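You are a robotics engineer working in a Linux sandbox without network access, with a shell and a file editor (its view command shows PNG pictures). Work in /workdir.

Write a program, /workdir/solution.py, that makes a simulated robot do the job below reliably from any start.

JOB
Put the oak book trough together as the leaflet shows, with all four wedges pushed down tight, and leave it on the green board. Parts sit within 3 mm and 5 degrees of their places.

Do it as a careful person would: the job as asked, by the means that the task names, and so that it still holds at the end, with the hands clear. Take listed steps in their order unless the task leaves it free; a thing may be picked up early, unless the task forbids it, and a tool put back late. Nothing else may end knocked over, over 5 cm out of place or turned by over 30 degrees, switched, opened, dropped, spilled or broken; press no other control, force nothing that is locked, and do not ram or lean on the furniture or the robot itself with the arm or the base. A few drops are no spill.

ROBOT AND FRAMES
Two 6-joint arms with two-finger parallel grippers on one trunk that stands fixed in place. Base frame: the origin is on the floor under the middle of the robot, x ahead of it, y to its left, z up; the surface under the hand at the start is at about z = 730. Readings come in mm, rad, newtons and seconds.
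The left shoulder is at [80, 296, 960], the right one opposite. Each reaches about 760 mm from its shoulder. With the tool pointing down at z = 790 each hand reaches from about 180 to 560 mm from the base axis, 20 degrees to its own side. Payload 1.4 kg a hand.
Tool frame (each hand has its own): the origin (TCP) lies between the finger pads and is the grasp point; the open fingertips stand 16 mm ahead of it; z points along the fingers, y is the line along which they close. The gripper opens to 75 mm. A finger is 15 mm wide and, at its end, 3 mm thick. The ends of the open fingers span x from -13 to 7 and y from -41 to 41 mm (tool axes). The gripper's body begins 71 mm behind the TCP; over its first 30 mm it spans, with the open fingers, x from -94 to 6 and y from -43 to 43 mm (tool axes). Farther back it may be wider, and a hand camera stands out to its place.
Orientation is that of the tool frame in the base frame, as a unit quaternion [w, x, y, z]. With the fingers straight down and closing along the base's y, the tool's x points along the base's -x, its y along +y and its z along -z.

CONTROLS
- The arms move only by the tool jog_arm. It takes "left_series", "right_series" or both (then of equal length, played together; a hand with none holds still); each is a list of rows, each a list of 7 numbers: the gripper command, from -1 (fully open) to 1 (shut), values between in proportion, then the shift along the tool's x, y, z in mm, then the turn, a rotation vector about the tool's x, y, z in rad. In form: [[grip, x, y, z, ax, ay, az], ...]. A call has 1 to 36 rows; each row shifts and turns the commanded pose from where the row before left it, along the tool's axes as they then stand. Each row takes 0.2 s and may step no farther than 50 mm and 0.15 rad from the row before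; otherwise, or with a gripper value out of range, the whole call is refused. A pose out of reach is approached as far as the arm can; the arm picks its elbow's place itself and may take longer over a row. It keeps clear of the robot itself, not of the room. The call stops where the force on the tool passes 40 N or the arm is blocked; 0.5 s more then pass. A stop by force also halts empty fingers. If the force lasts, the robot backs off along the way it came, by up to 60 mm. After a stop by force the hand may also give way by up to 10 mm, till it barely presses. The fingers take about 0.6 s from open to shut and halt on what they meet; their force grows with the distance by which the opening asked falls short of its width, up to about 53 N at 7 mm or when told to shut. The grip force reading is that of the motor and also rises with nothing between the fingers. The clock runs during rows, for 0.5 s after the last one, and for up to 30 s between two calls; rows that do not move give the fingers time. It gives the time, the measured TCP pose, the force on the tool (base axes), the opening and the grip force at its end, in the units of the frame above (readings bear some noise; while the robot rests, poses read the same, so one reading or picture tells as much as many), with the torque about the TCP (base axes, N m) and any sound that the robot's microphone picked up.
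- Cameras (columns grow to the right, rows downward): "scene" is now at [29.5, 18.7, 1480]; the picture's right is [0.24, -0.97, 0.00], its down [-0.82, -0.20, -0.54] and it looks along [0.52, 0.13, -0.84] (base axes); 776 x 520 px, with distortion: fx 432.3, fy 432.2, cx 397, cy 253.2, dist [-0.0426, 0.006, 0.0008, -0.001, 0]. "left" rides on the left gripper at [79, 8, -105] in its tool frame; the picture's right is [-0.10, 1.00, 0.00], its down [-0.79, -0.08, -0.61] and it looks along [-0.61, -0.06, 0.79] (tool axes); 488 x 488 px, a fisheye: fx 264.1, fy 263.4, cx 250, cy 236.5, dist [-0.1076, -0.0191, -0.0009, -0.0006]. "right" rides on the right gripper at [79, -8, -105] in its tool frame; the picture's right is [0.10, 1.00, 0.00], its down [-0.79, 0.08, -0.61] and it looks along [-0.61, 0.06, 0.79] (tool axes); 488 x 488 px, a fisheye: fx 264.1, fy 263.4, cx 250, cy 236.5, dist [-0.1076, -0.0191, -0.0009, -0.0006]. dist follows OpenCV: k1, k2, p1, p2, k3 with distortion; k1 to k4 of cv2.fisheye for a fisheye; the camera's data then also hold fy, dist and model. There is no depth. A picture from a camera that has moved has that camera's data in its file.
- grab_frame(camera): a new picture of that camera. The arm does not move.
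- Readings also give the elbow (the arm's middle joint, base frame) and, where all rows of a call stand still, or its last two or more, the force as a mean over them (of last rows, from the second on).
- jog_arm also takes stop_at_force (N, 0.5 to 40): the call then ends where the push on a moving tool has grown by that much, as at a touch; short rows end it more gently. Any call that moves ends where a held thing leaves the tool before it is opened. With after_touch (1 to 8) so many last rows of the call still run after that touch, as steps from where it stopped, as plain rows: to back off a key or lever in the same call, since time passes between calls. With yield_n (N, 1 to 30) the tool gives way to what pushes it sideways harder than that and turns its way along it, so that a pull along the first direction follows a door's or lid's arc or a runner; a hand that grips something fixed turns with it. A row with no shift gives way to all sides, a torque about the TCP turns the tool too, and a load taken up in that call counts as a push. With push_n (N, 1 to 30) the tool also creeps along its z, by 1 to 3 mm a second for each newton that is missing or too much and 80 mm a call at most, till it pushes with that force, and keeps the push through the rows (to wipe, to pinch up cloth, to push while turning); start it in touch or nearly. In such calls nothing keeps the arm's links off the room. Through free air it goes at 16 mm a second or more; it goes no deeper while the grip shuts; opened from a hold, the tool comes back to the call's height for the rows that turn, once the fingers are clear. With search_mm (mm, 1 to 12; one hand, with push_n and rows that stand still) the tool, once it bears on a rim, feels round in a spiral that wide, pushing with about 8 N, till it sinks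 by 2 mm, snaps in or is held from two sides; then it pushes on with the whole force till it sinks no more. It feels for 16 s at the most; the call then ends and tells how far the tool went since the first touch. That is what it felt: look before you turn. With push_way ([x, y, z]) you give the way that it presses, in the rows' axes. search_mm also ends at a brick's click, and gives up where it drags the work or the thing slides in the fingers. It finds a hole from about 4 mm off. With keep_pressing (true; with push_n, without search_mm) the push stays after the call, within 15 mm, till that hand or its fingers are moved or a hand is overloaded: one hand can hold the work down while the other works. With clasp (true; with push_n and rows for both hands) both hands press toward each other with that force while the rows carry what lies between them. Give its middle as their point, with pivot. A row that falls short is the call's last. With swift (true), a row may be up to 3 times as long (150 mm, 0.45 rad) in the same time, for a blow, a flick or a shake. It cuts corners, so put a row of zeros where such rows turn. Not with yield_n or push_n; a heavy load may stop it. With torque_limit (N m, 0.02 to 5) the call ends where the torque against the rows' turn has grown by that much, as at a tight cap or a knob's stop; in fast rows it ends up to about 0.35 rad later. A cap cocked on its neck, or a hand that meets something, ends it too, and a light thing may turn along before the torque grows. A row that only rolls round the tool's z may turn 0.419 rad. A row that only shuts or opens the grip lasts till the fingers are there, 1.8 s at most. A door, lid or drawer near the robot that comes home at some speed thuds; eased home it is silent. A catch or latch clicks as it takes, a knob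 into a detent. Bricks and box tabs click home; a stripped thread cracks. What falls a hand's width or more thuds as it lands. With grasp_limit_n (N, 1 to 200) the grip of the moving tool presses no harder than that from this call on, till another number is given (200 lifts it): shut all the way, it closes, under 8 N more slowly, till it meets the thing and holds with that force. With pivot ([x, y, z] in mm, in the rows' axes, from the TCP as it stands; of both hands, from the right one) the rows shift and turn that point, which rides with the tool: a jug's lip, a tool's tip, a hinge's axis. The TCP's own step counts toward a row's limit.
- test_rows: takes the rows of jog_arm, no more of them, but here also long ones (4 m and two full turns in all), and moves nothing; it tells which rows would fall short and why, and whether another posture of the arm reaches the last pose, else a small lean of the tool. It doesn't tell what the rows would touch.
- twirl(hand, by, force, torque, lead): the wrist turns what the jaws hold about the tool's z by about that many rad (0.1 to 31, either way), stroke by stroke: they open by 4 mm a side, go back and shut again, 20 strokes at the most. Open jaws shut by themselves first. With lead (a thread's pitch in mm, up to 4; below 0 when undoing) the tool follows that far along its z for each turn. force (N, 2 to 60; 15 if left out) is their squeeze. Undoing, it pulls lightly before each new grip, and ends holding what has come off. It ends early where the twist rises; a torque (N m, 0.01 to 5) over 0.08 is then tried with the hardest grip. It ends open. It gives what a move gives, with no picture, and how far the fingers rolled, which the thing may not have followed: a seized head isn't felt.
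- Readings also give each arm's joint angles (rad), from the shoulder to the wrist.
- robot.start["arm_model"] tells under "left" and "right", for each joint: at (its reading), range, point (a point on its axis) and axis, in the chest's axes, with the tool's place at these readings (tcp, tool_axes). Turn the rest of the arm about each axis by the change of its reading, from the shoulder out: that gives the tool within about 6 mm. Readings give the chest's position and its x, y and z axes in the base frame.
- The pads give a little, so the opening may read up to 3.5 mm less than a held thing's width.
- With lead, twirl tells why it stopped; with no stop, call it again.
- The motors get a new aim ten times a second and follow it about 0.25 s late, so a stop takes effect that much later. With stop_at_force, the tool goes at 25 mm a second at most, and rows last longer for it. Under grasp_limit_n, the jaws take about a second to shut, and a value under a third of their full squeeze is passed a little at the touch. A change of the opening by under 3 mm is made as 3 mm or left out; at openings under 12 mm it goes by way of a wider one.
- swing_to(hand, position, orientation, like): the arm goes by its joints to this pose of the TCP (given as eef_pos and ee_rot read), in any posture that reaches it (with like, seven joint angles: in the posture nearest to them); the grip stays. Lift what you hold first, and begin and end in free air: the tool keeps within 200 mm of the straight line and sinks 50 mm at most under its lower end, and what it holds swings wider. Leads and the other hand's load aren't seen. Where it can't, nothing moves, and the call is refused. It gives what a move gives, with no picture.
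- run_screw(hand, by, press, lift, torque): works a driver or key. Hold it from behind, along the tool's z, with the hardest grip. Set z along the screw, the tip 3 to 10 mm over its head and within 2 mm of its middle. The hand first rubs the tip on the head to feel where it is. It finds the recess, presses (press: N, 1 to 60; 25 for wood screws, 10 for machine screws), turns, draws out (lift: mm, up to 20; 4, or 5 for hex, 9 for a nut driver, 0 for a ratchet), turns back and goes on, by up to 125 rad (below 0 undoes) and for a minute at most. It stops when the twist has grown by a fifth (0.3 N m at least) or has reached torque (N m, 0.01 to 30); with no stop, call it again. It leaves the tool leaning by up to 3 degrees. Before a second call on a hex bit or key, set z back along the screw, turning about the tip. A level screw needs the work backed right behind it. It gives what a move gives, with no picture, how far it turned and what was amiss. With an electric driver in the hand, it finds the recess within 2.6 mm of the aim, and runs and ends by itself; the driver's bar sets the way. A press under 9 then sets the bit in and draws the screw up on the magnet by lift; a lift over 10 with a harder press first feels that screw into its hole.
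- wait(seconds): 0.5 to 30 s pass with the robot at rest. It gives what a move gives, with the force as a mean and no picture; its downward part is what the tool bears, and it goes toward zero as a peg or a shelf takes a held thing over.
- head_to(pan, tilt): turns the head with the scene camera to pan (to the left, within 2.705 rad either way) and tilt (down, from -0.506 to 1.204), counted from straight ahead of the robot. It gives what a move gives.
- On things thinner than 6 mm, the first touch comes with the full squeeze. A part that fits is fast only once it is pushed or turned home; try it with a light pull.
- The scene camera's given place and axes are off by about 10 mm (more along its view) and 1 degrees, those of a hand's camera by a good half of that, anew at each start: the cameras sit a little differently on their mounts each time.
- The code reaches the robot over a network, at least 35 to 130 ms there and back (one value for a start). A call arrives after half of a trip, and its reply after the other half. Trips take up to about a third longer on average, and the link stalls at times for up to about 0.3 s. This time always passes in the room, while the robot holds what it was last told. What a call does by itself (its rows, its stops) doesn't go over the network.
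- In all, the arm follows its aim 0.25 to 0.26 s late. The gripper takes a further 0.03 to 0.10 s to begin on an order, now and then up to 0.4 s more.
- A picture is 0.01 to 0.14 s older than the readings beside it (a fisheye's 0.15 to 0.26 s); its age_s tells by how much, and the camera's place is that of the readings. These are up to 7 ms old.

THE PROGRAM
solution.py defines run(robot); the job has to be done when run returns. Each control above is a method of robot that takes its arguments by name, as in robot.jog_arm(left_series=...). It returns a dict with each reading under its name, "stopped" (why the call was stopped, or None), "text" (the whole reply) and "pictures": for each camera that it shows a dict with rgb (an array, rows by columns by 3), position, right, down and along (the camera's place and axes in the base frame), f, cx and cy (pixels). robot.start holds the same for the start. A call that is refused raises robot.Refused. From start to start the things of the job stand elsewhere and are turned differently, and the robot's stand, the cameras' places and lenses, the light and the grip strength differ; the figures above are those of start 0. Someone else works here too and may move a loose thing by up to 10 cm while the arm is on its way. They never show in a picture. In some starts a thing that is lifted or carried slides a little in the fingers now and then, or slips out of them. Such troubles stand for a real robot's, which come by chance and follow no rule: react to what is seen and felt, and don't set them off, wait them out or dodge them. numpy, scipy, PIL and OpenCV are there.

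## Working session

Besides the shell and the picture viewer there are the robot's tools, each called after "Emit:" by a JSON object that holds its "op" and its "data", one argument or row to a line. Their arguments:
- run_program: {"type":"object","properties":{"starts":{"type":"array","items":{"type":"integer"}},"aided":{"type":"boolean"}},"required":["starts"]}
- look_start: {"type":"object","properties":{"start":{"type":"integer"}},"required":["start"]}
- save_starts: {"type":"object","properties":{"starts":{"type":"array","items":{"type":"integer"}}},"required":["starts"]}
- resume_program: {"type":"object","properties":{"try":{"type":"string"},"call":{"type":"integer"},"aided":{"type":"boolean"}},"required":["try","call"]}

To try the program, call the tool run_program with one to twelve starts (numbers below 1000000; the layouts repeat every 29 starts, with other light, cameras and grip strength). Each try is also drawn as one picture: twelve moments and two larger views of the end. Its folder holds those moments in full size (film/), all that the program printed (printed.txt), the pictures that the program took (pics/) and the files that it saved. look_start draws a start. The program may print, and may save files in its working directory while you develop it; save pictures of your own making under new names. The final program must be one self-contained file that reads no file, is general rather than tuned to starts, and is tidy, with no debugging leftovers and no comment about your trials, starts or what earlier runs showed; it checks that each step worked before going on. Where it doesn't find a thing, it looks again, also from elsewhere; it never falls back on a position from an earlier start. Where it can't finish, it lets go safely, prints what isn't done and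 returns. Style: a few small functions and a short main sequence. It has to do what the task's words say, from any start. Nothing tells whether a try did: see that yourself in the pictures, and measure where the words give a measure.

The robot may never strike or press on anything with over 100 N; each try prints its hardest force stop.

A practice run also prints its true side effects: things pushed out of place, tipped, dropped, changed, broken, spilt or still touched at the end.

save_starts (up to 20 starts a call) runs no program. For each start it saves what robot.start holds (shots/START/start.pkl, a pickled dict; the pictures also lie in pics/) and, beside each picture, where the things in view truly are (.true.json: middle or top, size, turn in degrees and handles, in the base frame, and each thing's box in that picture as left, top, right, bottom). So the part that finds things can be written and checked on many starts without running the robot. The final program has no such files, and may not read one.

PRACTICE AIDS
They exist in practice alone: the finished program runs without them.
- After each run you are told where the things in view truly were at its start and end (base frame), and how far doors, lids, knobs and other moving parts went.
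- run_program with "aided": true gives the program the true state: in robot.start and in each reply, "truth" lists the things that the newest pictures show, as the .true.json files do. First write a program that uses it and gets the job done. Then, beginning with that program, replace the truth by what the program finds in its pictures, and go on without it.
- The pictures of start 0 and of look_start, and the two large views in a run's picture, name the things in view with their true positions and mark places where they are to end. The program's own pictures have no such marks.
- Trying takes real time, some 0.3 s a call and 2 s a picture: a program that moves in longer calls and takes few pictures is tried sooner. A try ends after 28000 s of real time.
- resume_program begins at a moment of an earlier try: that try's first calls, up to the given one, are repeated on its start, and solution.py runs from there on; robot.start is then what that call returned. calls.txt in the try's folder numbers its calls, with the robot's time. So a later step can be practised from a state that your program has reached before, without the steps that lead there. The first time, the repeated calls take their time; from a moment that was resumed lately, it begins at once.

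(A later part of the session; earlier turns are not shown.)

```bash
cd /workdir && ls runs | tail -5 && wc -l src/*.py && cat dev/build.py && diff -r src /tmp/src_048 && echo same
```

```text
048_start231
048_start232
048_start240
048_start243
048_start249
  142 src/a_geom.py
   79 src/b_kit.py
  224 src/c_see.py
   39 src/d_kin.py
  242 src/e_hand.py
  158 src/f_bench.py
  137 src/f_find.py
  182 src/g_move.py
  302 src/h_grip.py
  197 src/i_join.py
  175 src/j_wedge.py
   93 src/z_main.py
 1970 total
import sys,glob,base64
# build.py [test.py [checkpoint.pkl]] ; no args: the clean final program
src=''.join(open(f).read() for f in sorted(glob.glob('/workdir/src/[a-z]_*.py')))
if len(sys.argv)>1:
    src+='\n'+open('/workdir/dev/dbg.py').read()+open('/workdir/dev/hooks.py').read()
    if len(sys.argv)>2: src+='\nBLOB=%r\n'%base64.b64encode(open(sys.argv[2],'rb').read())
    src+=open(sys.argv[1]).read()
open('/workdir/solution.py','w').write(src); compile(src,'solution.py','exec')
same
```

```bash
cd /workdir && python3 dev/build.py && cp solution.py /tmp/clean_048.py && cat src/a_geom.py src/b_kit.py src/g_move.py
```

```text
"""Puts the oak book trough together: shelf, wedge, rail, wedge, right end, two more wedges.

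The arms' readings are too rough for these joints, so the edges of the board and of the parts are fitted to the
pictures before each fine move. That tells where the parts and the hands truly are, and whether a step has worked.
The main sequence is at the end of the file.
"""
import collections
import contextlib
import functools
import itertools

import cv2
import numpy as np
from scipy.spatial import ConvexHull
from scipy.spatial.distance import cdist
from scipy.spatial.transform import Rotation

# ---------------------------------------------------------------- poses (4 x 4, mm)

X, Y, Z = np.eye(3)
norm = np.linalg.norm


def pose(at=(0, 0, 0), turn=(0, 0, 0)):
    """A pose from a position and a rotation vector (rad) or matrix."""
    T = np.eye(4)
    T[:3, :3] = turn if np.ndim(turn) == 2 else Rotation.from_rotvec(turn).as_matrix()
    T[:3, 3] = at
    return T


def shift(x=0.0, y=0.0, z=0.0):
    return pose((x, y, z))


def spin(axis, degrees):
    return pose(turn=axis * np.radians(degrees))


def inv(T):
    return pose(-T[:3, :3].T @ T[:3, 3], T[:3, :3].T)


def apply(T, points):
    return np.asarray(points, float) @ T[:3, :3].T + T[:3, 3]


def rotvec(T):
    return Rotation.from_matrix(T[:3, :3]).as_rotvec()


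def gap(A, B):
    """Shift and turn (base axes) that take pose A to pose B."""
    return np.r_[B[:3, 3] - A[:3, 3], rotvec(B @ inv(A))]


def moved(T, step):
    """Pose T shifted and turned about its own origin (base axes)."""
    return pose(T[:3, 3] + step[:3], pose(turn=step[3:])[:3, :3] @ T[:3, :3])


def lever(arm):
    """Turns a small motion about one point into the same motion about a point `arm` from it."""
    return np.block([[np.eye(3), np.cross(np.eye(3), arm).T], [np.zeros((3, 3)), np.eye(3)]])


def between(A, B, step):
    """Poses along the straight way from A to B, about `step` mm apart."""
    change = gap(A, B)
    count = int(max(norm(change[:3]), 300 * norm(change[3:])) / step) + 1
    return [moved(A, change * k / count) for k in range(1, count + 1)]


def heading(T):
    return np.degrees(np.arctan2(T[1, 0] - T[0, 1], T[0, 0] + T[1, 1]))


# ---------------------------------------------------------------- shapes


def box(xs, ys, zs):
    return np.array(list(itertools.product(xs, ys, zs)), float)


def planes(corners):
    return np.unique(ConvexHull(corners).equations.round(6), axis=0)


def span(faces, origin, rays):
    """Where the rays enter and leave a convex body, in ray lengths."""
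    slope = rays @ faces[:, :3].T
    slope[np.abs(slope) < 1e-9] = 1e-9
    t = -(faces[:, :3] @ origin + faces[:, 3]) / slope
    return np.where(slope < 0, t, 0).max(1).clip(0), np.where(slope > 0, t, 1e9).min(1)


class Shape:
    """Convex solids less convex holes, with points sampled along their sharp edges."""

    def __init__(self, solids, holes=(), colour="oak", pitch=1.5):
        self.solids, self.holes = [planes(c) for c in solids], [planes(c) for c in holes]
        self.pieces, self.corners, self.colour, self.pitch = solids, np.vstack(solids), colour, pitch
        edges = [self.edges(c, 1) for c in solids] + [self.edges(c, -1) for c in holes]
        self.points, self.along, self.side_a, self.side_b = (np.vstack(e) for e in zip(*edges))

    def contains(self, points, margin=0.0):
        def within(bodies, grow):
            return sum(((points @ f[:, :3].T + f[:, 3] < grow).all(-1) for f in bodies),
                       np.zeros(points.shape[:-1], bool))
        return within(self.solids, margin) & ~within(self.holes, -margin)

    def distance(self, points):
        return np.min([(points @ f[:, :3].T + f[:, 3]).max(1) for f in self.solids], axis=0)

    def edges(self, corners, sign):
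        """Point, direction and both face normals along the outer edges that this piece makes."""
        faces, rows = planes(corners), []
        on = np.abs(corners @ faces[:, :3].T + faces[:, 3]) < 1e-3
        for i, j in itertools.combinations(range(len(corners)), 2):
            shared = faces[on[i] & on[j], :3] * sign
            if len(shared) == 2:
                length = norm(corners[j] - corners[i])
                along, n = (corners[j] - corners[i]) / length, int(length / self.pitch)
                for k in range(n):
                    p = corners[i] + along * length * (k + 0.5) / n
                    rows += [(p, along, shared[0] * s, shared[1] * t)
                             for s, t in ([(1, 1)] if sign > 0 else [(1, -1), (-1, 1)])]
        p, along, a, b = (np.array(c) for c in zip(*rows))
        probes = [self.contains(p + 0.05 * (a * s + b * t)) for s, t in ((-1, -1), (1, -0.9), (-0.9, 1), (1, 1))]
        keep = probes[0] & ~probes[1] & ~probes[2] & ~probes[3]
        return p[keep], along[keep], a[keep], b[keep]

    def first_hit(self, origin, rays):
        """How far along each ray (in ray lengths) the shape begins."""
        first = np.full(len(rays), np.inf)
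        holes = [span(f, origin, rays) for f in self.holes]
        for faces in self.solids:
            near, far = span(faces, origin, rays)
            for enter, leave in holes:
                near = np.where((enter <= near + 1e-4) & (leave > near) & (leave > enter), leave + 1e-4, near)
            first = np.where(near < far, np.minimum(first, near), first)
        return first


# ---------------------------------------------------------------- the kit
# Part axes, as in the finished trough: x to the back, y to the left, z up.

TABLE_Z, BOARD_Z = 730.0, 740.0
SHOULDER, TIP = 110.0, 164.0
ENTRY = TIP - SHOULDER
END_HALF = 9.0
SLOT_Y, SLOT_HALF = (126.2, 142.7), 4.2
MORTISE = {"shelf": (-21.0, 39.2), "rail": (45.2, 105.7)}
TENON = {"shelf": (16.0, 9.0), "rail": (9.0, 12.0)}
BODY = {"shelf": (29.0, 9.0), "rail": (9.0, 22.0)}
WEDGE_LENGTH = 64.0
TIGHT = {"shelf": 44.0, "rail": 47.0}  # how far down its slot a wedge's tip is when the wedge bears
POCKETS = (-60, -20, 20, 60)
WEIGHT = {"shelf": 2.0, "rail": 1.5, "end": 1.8, "block": 1.1, "wedge": 0.05}


def bar_shape(kind):
    (w, h), (a, b) = BODY[kind], TENON[kind]
    tenons = np.vstack([box((-a, a), (1.5 - TIP, TIP - 1.5), (-b, b)),
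                        box((1.5 - a, a - 1.5), (-TIP, TIP), (1.5 - b, b - 1.5))])
    slots = [box((-SLOT_HALF, SLOT_HALF), np.multiply(SLOT_Y, s), (-b, b)) for s in (1, -1)]
    return Shape([box((-w, w), (-SHOULDER, SHOULDER), (-h, h)), tenons], slots)


def end_shape():
    faces = (-END_HALF, END_HALF)
    outline = [(x, y, z) for x, z in ((-70, 0), (70, 0), (70, 125), (60, 135), (0, 135), (-70, 70)) for y in faces]
    holes = [np.vstack([box((-40, 40), faces, [0]), box((-40, 25), faces, [11.3])])]
    for kind, (x, z) in MORTISE.items():
        a, b = np.add(TENON[kind], 0.6)
        holes.append(box((x - a, x + a), faces, (z - b, z + b)))
    return Shape([np.array(outline, float)], holes)


def wedge_shape():
    levels = (3, 4.1, 0), (3.8, 4.85, 0.8), (3.8, 8.35, 63.2), (3, 7.6, WEDGE_LENGTH)
    return Shape([np.vstack([box((-x, x), (-y, y), [z]) for x, y, z in levels])], colour="dark", pitch=1)


SHAPES = {
    "board": Shape([box((-165, 165), (-380, 380), (-1, 0))], colour="green", pitch=4),
    "shelf": bar_shape("shelf"),
    "rail": bar_shape("rail"),
    "end": end_shape(),
    "block": Shape([box((-85, 85), (-22, 22), (0, 30))], colour="pale"),
    "wedge": wedge_shape(),
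}


def seat_of(kind):
    """Where a bar or the right end sits, in the axes of the left end."""
    if kind == "end":
        return shift(y=-2 * (SHOULDER + END_HALF))
    return shift(MORTISE[kind][0], -SHOULDER - END_HALF, MORTISE[kind][1])


def slot_of(kind, side, depth=None, short=0.0):
    """A wedge whose tip is so far down its slot, in the axes of a bar that is so far short of home.

    At first its head leans away from the end; lower down its tip keeps away from the mortise's rim."""
    depth = TIGHT[kind] if depth is None else depth
    middle, lean = (np.interp(depth, (8, 22, 45), values) for values in ((135.5, 136.6, 135.35), (7, 2, 3.2)))
    return shift(0, side * (middle + short / 2), TENON[kind][1]) @ spin(X, -lean * side) @ shift(z=-depth)


def finger_shape(sign):
    levels = [box((back, 7), (0, sign * thick), [z]) for z, back, thick in
              ((15, -6, 1.3), (-5, -22.5, 4.8), (-14, -28, 6.5), (-37, -43, 16), (-51.5, -57, 22), (-64, -57, 22))]
    return Shape([np.vstack(pair) for pair in zip(levels, levels[1:])], colour="grey")


FINGERS = {sign: finger_shape(sign) for sign in (1, -1)}
PALM = Shape([box((-94, 6), (-43, 43), (-101, -65))], pitch=10)
FINGER_POINTS = np.vstack([box(np.linspace(back, 7, int(-back / 12) + 2), (0, thick), [z]) for z, back, thick in
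                           ((16, -7, 3), (6, -15, 4), (-5, -24, 5), (-15, -33, 7), (-26, -44, 12),
                            (-38, -58, 17), (-52, -98, 22))])


# ---------------------------------------------------------------- moving about

# Room that is left to the leaflet behind the board and to other things beside it, in the board's axes.
SURROUNDS = Shape([box((190, 600), (-900, 900), (0, 280)), box((100, 600), (-900, -515), (0, 220))], pitch=50)
# The robot's trunk and shoulders, which it will not take its hands near.
TRUNK = Shape([box((-200, 172), (-412, 412), (600, 868)),
               *(box((-20, 140), (y - 70, y + 70), (600, 985)) for y in (300, -300))], pitch=50)
DETOURS = sorted(box((0, -50, -120), (0, 45, 110), (0, 30, 70, 120, 190)), key=norm)


def clearance(bench, hand, T, opening=None, skip=(), alone=False):
    """The smallest gap (mm) between anything else and the hand with what it carries, at tool pose T."""
    centres, radii = hand.balls(T, hand.opening if opening is None else opening)
    as_read = links(hand.side, joints_for(hand.side, inv(hand.base) @ T)[0] - hand.offsets)[-1]
    gaps = [(TRUNK.distance(apply(as_read @ inv(T), centres)) - radii).min() - 3]
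    parts = [p for p in bench.parts if p not in skip]
    gaps.append((centres[:, 2] - np.where(radii > 0, radii, -12)).min() - BOARD_Z)
    carried = [p for p in parts if p in hand.family()]
    for part in carried:
        points = apply(T @ inv(hand.T) @ part.T, part.shape.points[::7])
        centres, radii = np.vstack([centres, points]), np.r_[radii, 0.025 * norm(points - T[:3, 3], axis=1)]
        gaps.append(points[:, 2].min() + 12 - BOARD_Z)
    gaps.append((SURROUNDS.distance(apply(inv(bench.board.T), centres)) - radii).min())
    gaps += [(p.shape.distance(apply(inv(p.T), centres)) - radii).min() for p in parts if p not in carried]
    if not alone:
        theirs, their_radii = hand.other.balls(hand.other.T, hand.other.opening)
        gaps.append((cdist(centres, theirs) - radii[:, None] - their_radii).min() - 5)
    return min(gaps)


def ease(bench, hand, poses, opening=None, skip=()):
    """Ratings of the hand's reach and room at these poses: 1 or more is ample, below 0 it cannot be there."""
    yield from (hand.joints(T)[1] / 0.25 for T in poses)
    yield from (clearance(bench, hand, T, opening, skip, True) / 10 for T in poses)


def choose(options, ratings):
    """The first of the options whose ratings are all ample, else the one whose worst is best; and that rating."""
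    best = None, -np.inf
    for option in options:
        worst = 1
        for rating in ratings(option):
            worst = min(worst, rating)
            if worst < best[1] + 0.05:
                break
        else:
            best = option, worst
            if worst > 0.95:
                break
    return best


def detours(hand, T):
    """Joint angles at pose T and round it: nearer to the robot, out to the hand's own side and higher up."""
    around = [hand.joints(pose(offset * (1, hand.sign, 1)) @ T)[0] for offset in DETOURS]
    return around[:1] + [q.clip(LOW + (0.1, 0.1, 0.62, 0.1, 0.1, 0.1), HIGH - 0.1) for q in around[1:]]


def over_board(bench, hand, q):
    """A rating that is low for a load at the board's front edge or beyond, where it could fall out of reach."""
    return 0.3 if hand.load and (inv(bench.board.T) @ hand.pose_at(q))[0, 3] < -135 else 1


def leg(hand, start, end):
    """Joint angles from one posture to another, a row's step apart."""
    change = gap(hand.pose_at(start), hand.pose_at(end))
    count = int(max(norm(change[:3]) / 25, norm(change[3:]) / 0.11, np.abs(end - start).max() / 0.1) + 0.99)
    return list(np.linspace(start, end, count + 1)[1:])


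def travel(bench, hand, goal):
    """Takes the hand to a pose by the shortest way that is free."""
    ends = [(P[:3, 3], clearance(bench, hand, P)) for P in (hand.T, goal)]
    if hand.joints(goal)[1] < 0 or ends[1][1] < -12:
        raise Trouble(f"the {hand.name} cannot reach its place")
    least = min(5, *(room for _, room in ends)) - 3
    stops = detours(hand, hand.T) + detours(hand, goal)
    places, last = np.array([hand.pose_at(q)[:3, 3] for q in stops]), len(DETOURS)

    def rate(i, j):
        yield over_board(bench, hand, stops[j]) if j % last else 1
        path = [stops[i]] + leg(hand, stops[i], stops[j])
        halves = [q for a, b in zip(path, path[1:]) for q in ((a + b) / 2, b)]
        for P in map(hand.pose_at, halves[2::5] + halves):
            wanted = min(20, *(room + 0.3 * norm(P[:3, 3] - at) - 2 for at, room in ends))
            yield (clearance(bench, hand, P) - least) / (wanted - least)
    worst = functools.cache(lambda i, j: min(rate(i, j), default=1))
    routes = [[0, i, last + j, last] for i in range(last) for j in range(last)]
    routes.sort(key=lambda r: norm(np.diff(places[r], axis=0), axis=1).sum())
    route, rating = choose(routes, lambda r: itertools.chain([worst(*r[:2]), worst(*r[2:])], rate(*r[1:3])))
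    if rating < 0:
        raise Trouble(f"the {hand.name} has no free way")
    hand.follow([q for i, j in zip(route, route[1:]) for q in leg(hand, stops[i], stops[j])] or [hand.q])


def make_way(bench, hand, goal, onward=None):
    """Moves the hand aside, or on toward its next place, if it is in the way of the other hand at that goal."""
    other, now = hand.other, hand.other.T

    def ratings(q):
        for T in (goal, now):
            other.place(T)
            room = clearance(bench, hand, hand.pose_at(q))
            other.place(now)
            yield room / 15
    if min(ratings(hand.q)) < 1:
        stops = detours(hand, hand.T) if onward is None else sum(zip(detours(hand, onward), detours(hand, hand.T)), ())
        stop, _ = choose(stops, lambda q: itertools.chain([over_board(bench, hand, q)], ratings(q)))
        travel(bench, hand, hand.pose_at(stop))


def park(bench, hand):
    travel(bench, hand, shift(290, 440 * hand.sign, 1000) @ tool(-45 * hand.sign, 25))


def viewpoints(bench):
    """Pictures of the board: from the head, then from each empty hand held over it."""
    yield bench.view(bench.head.camera)
    for y, hand in itertools.product((200, 0), bench.hands):
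        if not hand.load:
            places = [bench.board.T @ shift(x, hand.sign * (y - nearer), 190) @ tool(0, -10)
                      for nearer in (0, 70, -70, -140, 140) for x in (0, -60, -120)]
            place, rating = choose(places, lambda T: ease(bench, hand, [T]))
            if rating > 0.3:
                travel(bench, hand, place)
                bench.look(hand)
                yield bench.views[0]
                park(bench, hand)


def find_again(bench, clear_view=True):
    """Finds the lost parts and, with a clear view, any others that are not where they were thought to be."""
    for view in viewpoints(bench):
        bench.relink()
        loose = [p for p in bench.parts if p.lineage()[-1] in bench.parts]
        loose.sort(key=lambda p: len(p.lineage()))
        held, overview = [p for p in bench.parts if p not in loose], clear_view and not view.fisheye
        fit([view], loose, {p: p.freedom(2) for p in loose}, bench.blockers() + held, FINE[2:])
        doubted = [p for p in loose if p in bench.lost or (overview and p.found < 0.75 and p.in_view > 25)]
        doubted.sort(key=lambda p: (len(p.lineage()), -p.found))
        for part in doubted:
            part.found = 0
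        bench.lost = [p for p in doubted if not search(bench, view, p)]
        if not bench.lost:
            break
    bench.lost = [p for p in bench.lost if not bench.slotted(p)]  # one that is nowhere else is hidden in its slot
    if bench.lost:
        raise Trouble(f"the {bench.lost[0].name} was not found")
    rejoin(bench)


def survey(bench):
    """Finds the board, the parts and the hands."""
    for hand in bench.hands:
        hand.glide(shift(z=1000 - hand.at[2]) @ hand.T, 25)
        bench.board.place(shift(450, 50, BOARD_Z))
        park(bench, hand)
    for pan, tilt in ((None, None), (0, 1.0), (0.4, 1.0), (-0.4, 1.0)):
        if tilt:
            bench.robot.head_to(pan=pan, tilt=tilt)
            bench.head.place(camera_pose(bench.robot.grab_frame(camera="scene")["pictures"]["scene"]))
        view = bench.view(bench.head.camera)
        if find_board(bench, view):
            break
    else:
        raise Trouble("the green board was not found")
    bench.lost = [p for p in (*bench.bars, *bench.ends, bench.block) if not search(bench, view, p)]
    things = [bench.board] + bench.parts
    freedom = {t: t.freedom(2) for t in things} | {bench.head: bench.head.freedom(20)}
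    fit([view], things, freedom, bench.blockers(), FINE[2:])
    for hand in bench.hands:
        for yaw in (45, 25, 60):
            if locate_hand(bench, hand):
                break
            travel(bench, hand, shift(310, 380 * hand.sign, 980) @ tool(-yaw * hand.sign, 10))
        else:
            raise Trouble(f"the {hand.name}'s camera does not make out the board")
    if bench.lost:
        find_again(bench)
    bench.ends.sort(key=lambda end: -end.at[1])
```

```bash
cd /workdir && cat src/h_grip.py src/z_main.py
```

```text
# ---------------------------------------------------------------- taking, carrying and letting go

# Each part's width between fingers that close along its x, y or z, and the room that open fingers leave on each side.
WIDTHS = {"shelf": (58, 0, 18), "rail": (18, 0, 44), "end": (0, 18, 0),
          "block": (0, 44, 0), "wedge": (7.6, 12.3, WEDGE_LENGTH)}
ROOM = {"shelf": 8.5, "rail": 11, "end": 14, "block": 12, "wedge": 10}
WEDGE_OPENING = WIDTHS["wedge"][0] + 2 * ROOM["wedge"]
# An upright wedge is held low down to hand it over, and by its head to drive it on the left (1) or right (-1).
LOW_GRASP = shift(0, -7, 42.5) @ tool(-90, -45)
HEAD_GRASP = {side: shift(0, 11 * side, 66) @ tool(-90 * side, 45) for side in (1, -1)}


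def width_at(part, grasp):
    return WIDTHS[part.name][np.abs(grasp[:3, 1]).argmax()]


def opening_for(part, grasp):
    return width_at(part, grasp) + 2 * ROOM[part.name]


def grasps(hand, part):
    """Tool poses, in the part's axes, in which the hand can hold it as it lies."""
    up = part.T[2, :3]
    if part.name == "end":
        return [shift(-18, 0, 98) @ tool(0, pitch) for pitch in (35, 20, 50)] * bool(up[2] > 0.7)
    if part.name == "block":
        return [shift(-55, 0, 24) @ tool(0, pitch) for pitch in (30, 15, 45)]
    if part.name == "wedge":
        upright = [spin(Z, turn) @ LOW_GRASP for turn in (0, 180)]
        return upright if up[2] > 0.7 else pinches(part, 22, (0, 180), (0, 20, -20))
    return straddles(hand, part, {"left": (0, -25), "right": (-25, -50)}[hand.side], (28, 40, 15))


def straddles(hand, bar, places, pitches):
    """Grasps across a bar at these places along it, with the hand leaning to its own side."""
    lying = spin(Y, 0 if bar.T[2, 2] > 0.7 else -90)
    return [lying @ shift(0, y, 9) @ tool(-90 * hand.sign, pitch) for y in places for pitch in pitches]


def pinches(wedge, along, yaws, pitches):
    """Grasps with the fingertips on a wedge that lies flat, so far from its tip; at yaw 0 they close across it."""
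    up = wedge.T[2, :3]
    across = np.cross(up, Z) / norm(np.cross(up, Z))
    lying = pose((0, 0, along), np.column_stack([np.cross(across, up), across, up]))
    return [lying @ shift(z=abs(pitch) / 9) @ tool(yaw, pitch) @ shift(z=-12.5) for pitch in pitches for yaw in yaws]


def rough_grasps(hand, part):
    """Grasps that will do to move a part elsewhere."""
    if part.name in BODY:
        return straddles(hand, part, (0, 25, -25, 50, -50), (28, 40, 15, 43, 0))
    if part.name != "wedge":
        return grasps(hand, part)
    if part.T[2, 2] > 0.7:
        return [shift(z=50) @ tool(yaw, pitch) for pitch in (0, 30, -30, 55, -55) for yaw in (0, 90, 180, 270)]
    return [g for along, yaws in ((32, (0, 180, 90, 270)), (12, (0, 180)), (52, (0, 180)))
            for g in pinches(part, along, yaws, (0, 25, -25, 42, -42))]


def backed(part, T, mm):
    """Tool pose T, drawn back from a part; from a bar straight up, which keeps the camera off an end close by."""
    return shift(z=mm) @ T if part.name in BODY else T @ shift(z=-mm)


def best_grasp(bench, hand, part, T, options=None):
    """The easiest grasp on the part, were it at pose T, and its rating."""
    def ratings(grasp):
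        way = [backed(part, T @ grasp, mm) for mm in (0, 30, 65)]
        return ease(bench, hand, way, opening_for(part, grasp), part.family())
    return choose(options or grasps(hand, part), ratings)


def off_by(hand, T):
    miss = gap(hand.T, T)
    return norm(np.r_[miss[:3], 50 * miss[3:]])


def gauge(bench, wedge):
    """Finds in the last picture how deep a wedge sits in its slot. Only its ends show that, so each depth is tried."""
    (bar, seat), before = bench.joints[wedge], bench.height(wedge)
    others = [p for p in bench.parts if p is not wedge] + bench.blockers()

    def agreement(T):
        wedge.place(T)
        fit(bench.views, [wedge], {wedge: wedge.freedom(2)}, others, FINE[-3:])
        return (2 * wedge.found - 1) * wedge.in_view - 0.3 * abs(bench.height(wedge) - before)
    depths = np.arange(TIGHT[bar.name] + 1.5, 8, -1.5)
    places = [bar.T @ slot_of(bar.name, np.sign(seat[1, 3]), depth) for depth in depths]
    agreement(max(places, key=agreement))


def come_near(bench, hand, part, grasp):
    """Brings the open hand in front of its grasp on a part, and makes sure of the part from there.

    From afar a hand arrives a good way off, most of all the first time, and a loose part may have been moved.
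    So the hand first stops where it has room for both."""
    before, front, room = part.T, inv(part.T) @ backed(part, part.T @ grasp, 65), 14 if hand.width else 40
    top = 0 if part.parent else corners_of(bench, part, part.T)[:, 2].max() + 16
    stops = map(hand.pose_at, detours(hand, part.T @ front))
    first, _ = choose(stops, lambda T: np.divide([T[2, 3] - top, clearance(bench, hand, T)], room))
    for k in range(4):
        travel(bench, hand, part.T @ front if k else first)
        hand.set_opening(opening_for(part, grasp))
        bench.look(hand)
        if bench.slotted(part):
            gauge(bench, part)
        elif part.found < 0.75 and not part.parent:
            search(bench, bench.views[0], part)
        if norm(gap(before, part.T)[3:]) > 0.6:
            raise Trouble(f"the {part.name} lies otherwise than it did")
        if part.found > (0.3 if bench.slotted(part) else 0.5) and off_by(hand, part.T @ front) < 22:
            return
    raise Trouble(f"the {part.name} is not where it was", part)


def take(bench, hand, part, grasp):
    """Closes the hand on a part; `grasp` is the tool's pose in the part's axes."""
    come_near(bench, hand, part, grasp)
    within = 1 if part.name == "wedge" else 1.6
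    for back in (25, 0, 0, 0):
        goal, seen_at = backed(part, part.T @ grasp, back), part.at
        if off_by(hand, goal) < 1.5 * within:
            break
        if off_by(hand, goal) > 12:
            hand.glide(backed(part, goal, 4), 12 if back else 4)
        hand.settle(goal, 3 if back else within)
        bench.look(hand)
        shaded = part in bench.wedges and (not back or bench.slotted(part))
        if norm(part.at - seen_at) > 12 or (part.found < 0.5 and not shaded):
            raise Trouble(f"the {part.name} has moved", part)
        if not back and off_by(hand, part.T @ grasp) > 11:
            raise Trouble(f"the {hand.name} does not get round the {part.name}")
    hand.set_opening(0)
    hand.width = width_at(part, grasp)
    if abs(hand.opening + 1 - hand.width) > 3:
        raise Trouble(f"the {hand.name} missed the {part.name}", None if part in bench.joints else part)
    if part is bench.block and not part.handled:
        bench.block_home = flat(part.T)
    hand.load, hand.hold, hand.standing, hand.firm, part.handled = part, apply(inv(part.T), hand.at), True, False, True
    bench.relink()


def carry_to(hand, T):
    """The tool pose that brings the hand's load to pose T."""
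    return T @ inv(hand.load.T) @ hand.T


def has_dropped(hand):
    return hand.load and hand.opening < hand.width - 4.5


def check_hold(hand):
    """Makes sure that the hand still has its load. A bad hold is told once: it still serves to put the load down."""
    part = hand.load
    if has_dropped(hand):
        raise Trouble(f"the {hand.name} has lost the {part.name}", part)
    if hand.hold is None or hand.firm:
        return
    if share_found(part.family())[0] < 0.4 or (part.name == "end" and norm(apply(part.T, hand.hold) - hand.at) > 14):
        hand.hold = None
        raise Trouble(f"the {part.name} has slid in the {hand.name}", part)


def lift(bench, hand, mm):
    hand.standing = False
    hand.glide(shift(z=mm) @ hand.T, 8)
    bench.look(hand)
    check_hold(hand)


def release(bench, hand):
    """Opens the hand and draws it back."""
    part, hand.load = hand.load, None
    hand.follow([hand.q])
    hand.set_opening(hand.width + 2 * ROOM[part.name])
    bench.relink()
    hand.glide(backed(part, hand.T, 45))
    bench.look(hand)


def corners_of(bench, part, T):
    """The corners of a part and of what hangs on it, were it at pose T."""
    return np.vstack([apply(T @ inv(part.T) @ p.T, p.shape.corners) for p in part.family() if p in bench.parts])


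def resting(bench, part, T):
    """Pose T, tipped about its x axis till a bar that sticks out of it touches the board too."""
    if bench.shelf not in part.family()[1:] or bench.ends[1] in part.family():
        return T
    edge = T @ shift(y=-END_HALF)
    _, y, z = apply(inv(edge), corners_of(bench, part, T)).T
    return edge @ pose(turn=X * np.min(z[y < -100] / -y[y < -100])) @ inv(edge) @ T


def on_board(bench, points):
    return (np.abs(apply(inv(bench.board.T), points)[:, :2]) < (162, 375)).all()


def spots(bench, part, yaws):
    """Places on the board for a part: where it is, then the others from the nearest on."""
    places = [bench.board.T @ shift(x, y) @ spin(Z, yaw) for x in range(-90, 91, 15)
              for y in range(-340, 261, 20) for yaw in yaws]
    places.sort(key=lambda T: norm(T[:2, 3] - part.at[:2]) + 3 * abs(heading(inv(flat(part.T)) @ T)))
    return [T for T in [flat(part.T)] + places if on_board(bench, corners_of(bench, part, T))]


def stand(bench, hand, T):
    """Sets the load on the board at pose T and keeps hold of it."""
    if not hand.standing or norm(hand.load.at - T[:3, 3]) > 5:
        if hand.standing:
            lift(bench, hand, 8)
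        travel(bench, hand, shift(z=7) @ carry_to(hand, T))
        bench.look(hand)
        check_hold(hand)
        hand.glide(shift(z=1) @ carry_to(hand, T), 3)
        hand.standing = True
    hand.glide(carry_to(hand, T), 3)
    bench.look(hand)


def put_down(bench, hand, T):
    stand(bench, hand, T)
    if bench.shelf in hand.load.family()[1:]:
        stand(bench, hand, resting(bench, hand.load, flat(hand.load.T)))
    release(bench, hand)


def room_round(part, T, others):
    """How near a part with what hangs on it would come to the others, were it at pose T."""
    points = np.vstack([apply(T @ inv(part.T) @ p.T, p.shape.points[::7]) for p in part.family()])
    return min(p.shape.distance(apply(inv(p.T), points)).min() for p in others)


def handiest(bench, hands, part):
    """The easiest rough grasp on a part by any of these hands, its rating and that hand."""
    ways = [(*best_grasp(bench, hand, part, part.T, rough_grasps(hand, part)), hand) for hand in hands]
    return max(ways, key=lambda way: way[1])


def relocate(bench, mover, grasp, part, suits):
    """The mover takes a part to the nearest place that `suits` rates well."""
    if mover.load:
        set_aside(bench, mover)
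    lie = inv(flat(part.T)) @ part.T
    take(bench, mover, part, grasp)

    def ratings(T):
        yield from ease(bench, mover, [carry_to(mover, T)], mover.opening + 17)
        yield suits(T)
    yaws = range(0, 360, 45) if part in bench.wedges else (0, -12, -24)
    put_down(bench, mover, choose([T @ lie for T in spots(bench, part, yaws)], ratings)[0])
    park(bench, mover)


def make_room(bench, part):
    """Moves the nearest of the part's neighbours away, of those that stand free."""
    free = [p for p in (*bench.bars, *bench.ends, bench.block)
            if p not in bench.joints and p.lineage()[-1] in bench.parts]
    gaps = {p: room_round(part, part.T, p.lineage()[-1].family()) for p in free if p is not part}
    near = [p for p in gaps if gaps[p] < 60 and bench.ends[1] not in p.lineage()[-1].children]
    for neighbour in sorted(near, key=gaps.get):
        grasp, rating, mover = handiest(bench, bench.hands, neighbour)
        if rating > -0.3:
            return relocate(bench, mover, grasp, neighbour, lambda T: room_round(neighbour, T, [part]) / 80)


def fetch(bench, hand, part):
    """Takes a part. Where the hand cannot get at it well, it is first put in a better place."""
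    if hand.load is part:
        return
    if hand.load:
        set_aside(bench, hand)
    grasp, rating = best_grasp(bench, hand, part, part.T)
    if rating < 0.4 and part not in bench.joints and part is not bench.host(bench.shelf):
        rough, better, mover = handiest(bench, (hand.other, hand), part)
        if better > max(rating + 0.2, -0.3):
            relocate(bench, mover, rough, part, lambda T: 1.3 * best_grasp(bench, hand, part, T)[1])
            grasp, rating = best_grasp(bench, hand, part, part.T)
    if rating < -0.3:
        make_room(bench, part)
        raise Trouble(f"the {hand.name} cannot get at the {part.name}", part)
    take(bench, hand, part, grasp)


def set_aside(bench, hand):
    """Puts the hand's load down on the nearest free place; a wedge well away from the rest, as it may topple."""
    part, small = hand.load, hand.load in bench.wedges

    def ratings(T):
        if small:
            yield room_round(part, T, set(bench.parts) - {part}) / 65
        yield from ease(bench, hand, [backed(part, carry_to(hand, T), mm) for mm in (0, 45)], hand.opening + 20)
    if not hand.standing:
        lie = min(LIES[part.name], key=lambda L: max((L @ inv(part.T) @ hand.T)[2, 2], -0.55))
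        yaws = range(0, 360, 45) if small else (0, -20, 20)
        places = [resting(bench, part, T @ lie) for T in spots(bench, part, yaws)]
        stand(bench, hand, choose(places, ratings)[0])
    if bench.shelf in part.family()[1:]:
        stand(bench, hand, resting(bench, part, flat(part.T)))
    release(bench, hand)


# ---------------------------------------------------------------- the job


def open_steps(bench):
    """What is still to do, in the leaflet's order: words, function and arguments."""
    (left, right), (shelf, rail), right_end, home = bench.hands, bench.bars, bench.ends[1], bench.block_home
    order = [(shelf, None), (shelf, left), (rail, None), (rail, left), (right_end, None),
             (shelf, right), (rail, right), (bench.block, None)]
    if right_end in bench.joints:  # the left wedges work loose while the bars hang on them, so they get a second push
        order.sort(key=lambda step: step[1] is left)
    for part, hand in order:
        wedged = bench.wedge_in(part, 1) if part in bench.bars else any(bench.wedge_in(bar, -1) for bar in bench.bars)
        if hand:
            if bench.wedge_in(part, hand.sign) not in bench.tight:
                yield f"wedging the {part.name} on the {hand.side}", fasten, hand, part
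        elif part is bench.block:
            if home is not None and (norm(part.at - home[:3, 3]) > 25 or abs(heading(inv(home) @ part.T)) > 18):
                yield "putting the wedge block back", move_block, home
        elif part not in bench.joints or (shortfall(bench, part) > 4 and not wedged):
            yield f"putting the {part.name} on", join, part


def get_clear(bench, hand, keep=False):
    """Takes a hand away from the work. It keeps what it holds only if told to, and only in free air."""
    part = hand.load
    let_up(bench.hands)
    if has_dropped(hand):
        hand.load = None
        bench.lost.append(part)
        if part not in bench.joints:
            T = resting(bench, part, flat(part.T)) if part.name == "end" else part.T
            part.place(shift(z=BOARD_Z - corners_of(bench, part, T)[:, 2].min()) @ T)
        bench.relink()
    if hand.load in bench.joints:
        release(bench, hand)
    elif hand.load and (hand.standing or not keep):
        set_aside(bench, hand)
    elif not hand.load and clearance(bench, hand, hand.T) < 25:
        hand.set_opening(hand.opening + 14)
        hand.glide(hand.T @ shift(z=-40))
    park(bench, hand)


def recover(bench, afresh):
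    """Clears the view and finds again what has moved; if it can, before a load is put down near that."""
    for hand in sorted(bench.hands, key=lambda h: bool(h.load) and not has_dropped(h)):
        hand.lead = FIRST_LEAD.copy()
        keep = not afresh and hand.load in bench.wedges and hand.load not in bench.lost
        carries = hand.load and not has_dropped(hand) and not hand.standing
        if carries and not hand.other.load and set(bench.lost) - {hand.load}:
            with contextlib.suppress(Trouble):
                find_again(bench, clear_view=False)
        get_clear(bench, hand, keep)
    find_again(bench)


def assemble(bench):
    """Does the open steps one after the other, and takes stock after any trouble."""
    tries, troubled = collections.Counter(), False
    while steps := list(open_steps(bench)):
        words, step, *arguments = steps[0]
        tries[words] += 1
        if tries[words] > 8:
            raise Trouble(f"{words} fails again and again")
        try:
            if troubled:
                recover(bench, tries[words] > 3)
                troubled = False
                tries[words] -= 1
            else:
                step(bench, *arguments)
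        except Trouble as trouble:
            print(f"While {words}: {trouble}")
            bench.lost += [trouble.part] * bool(trouble.part)
            troubled = True


def run(robot):
    bench = Bench(robot)
    try:
        survey(bench)
        assemble(bench)
    except (Trouble, robot.Refused) as trouble:
        print("Stopped:", trouble)
    for hand in (bench.right, bench.left):
        try:
            get_clear(bench, hand)
        except (Trouble, robot.Refused):
            hand.set_opening(75)
    undone = [words for words, *_ in open_steps(bench)]
    print("Not done: " + "; ".join(undone) if undone else "The trough is together and wedged.")
```

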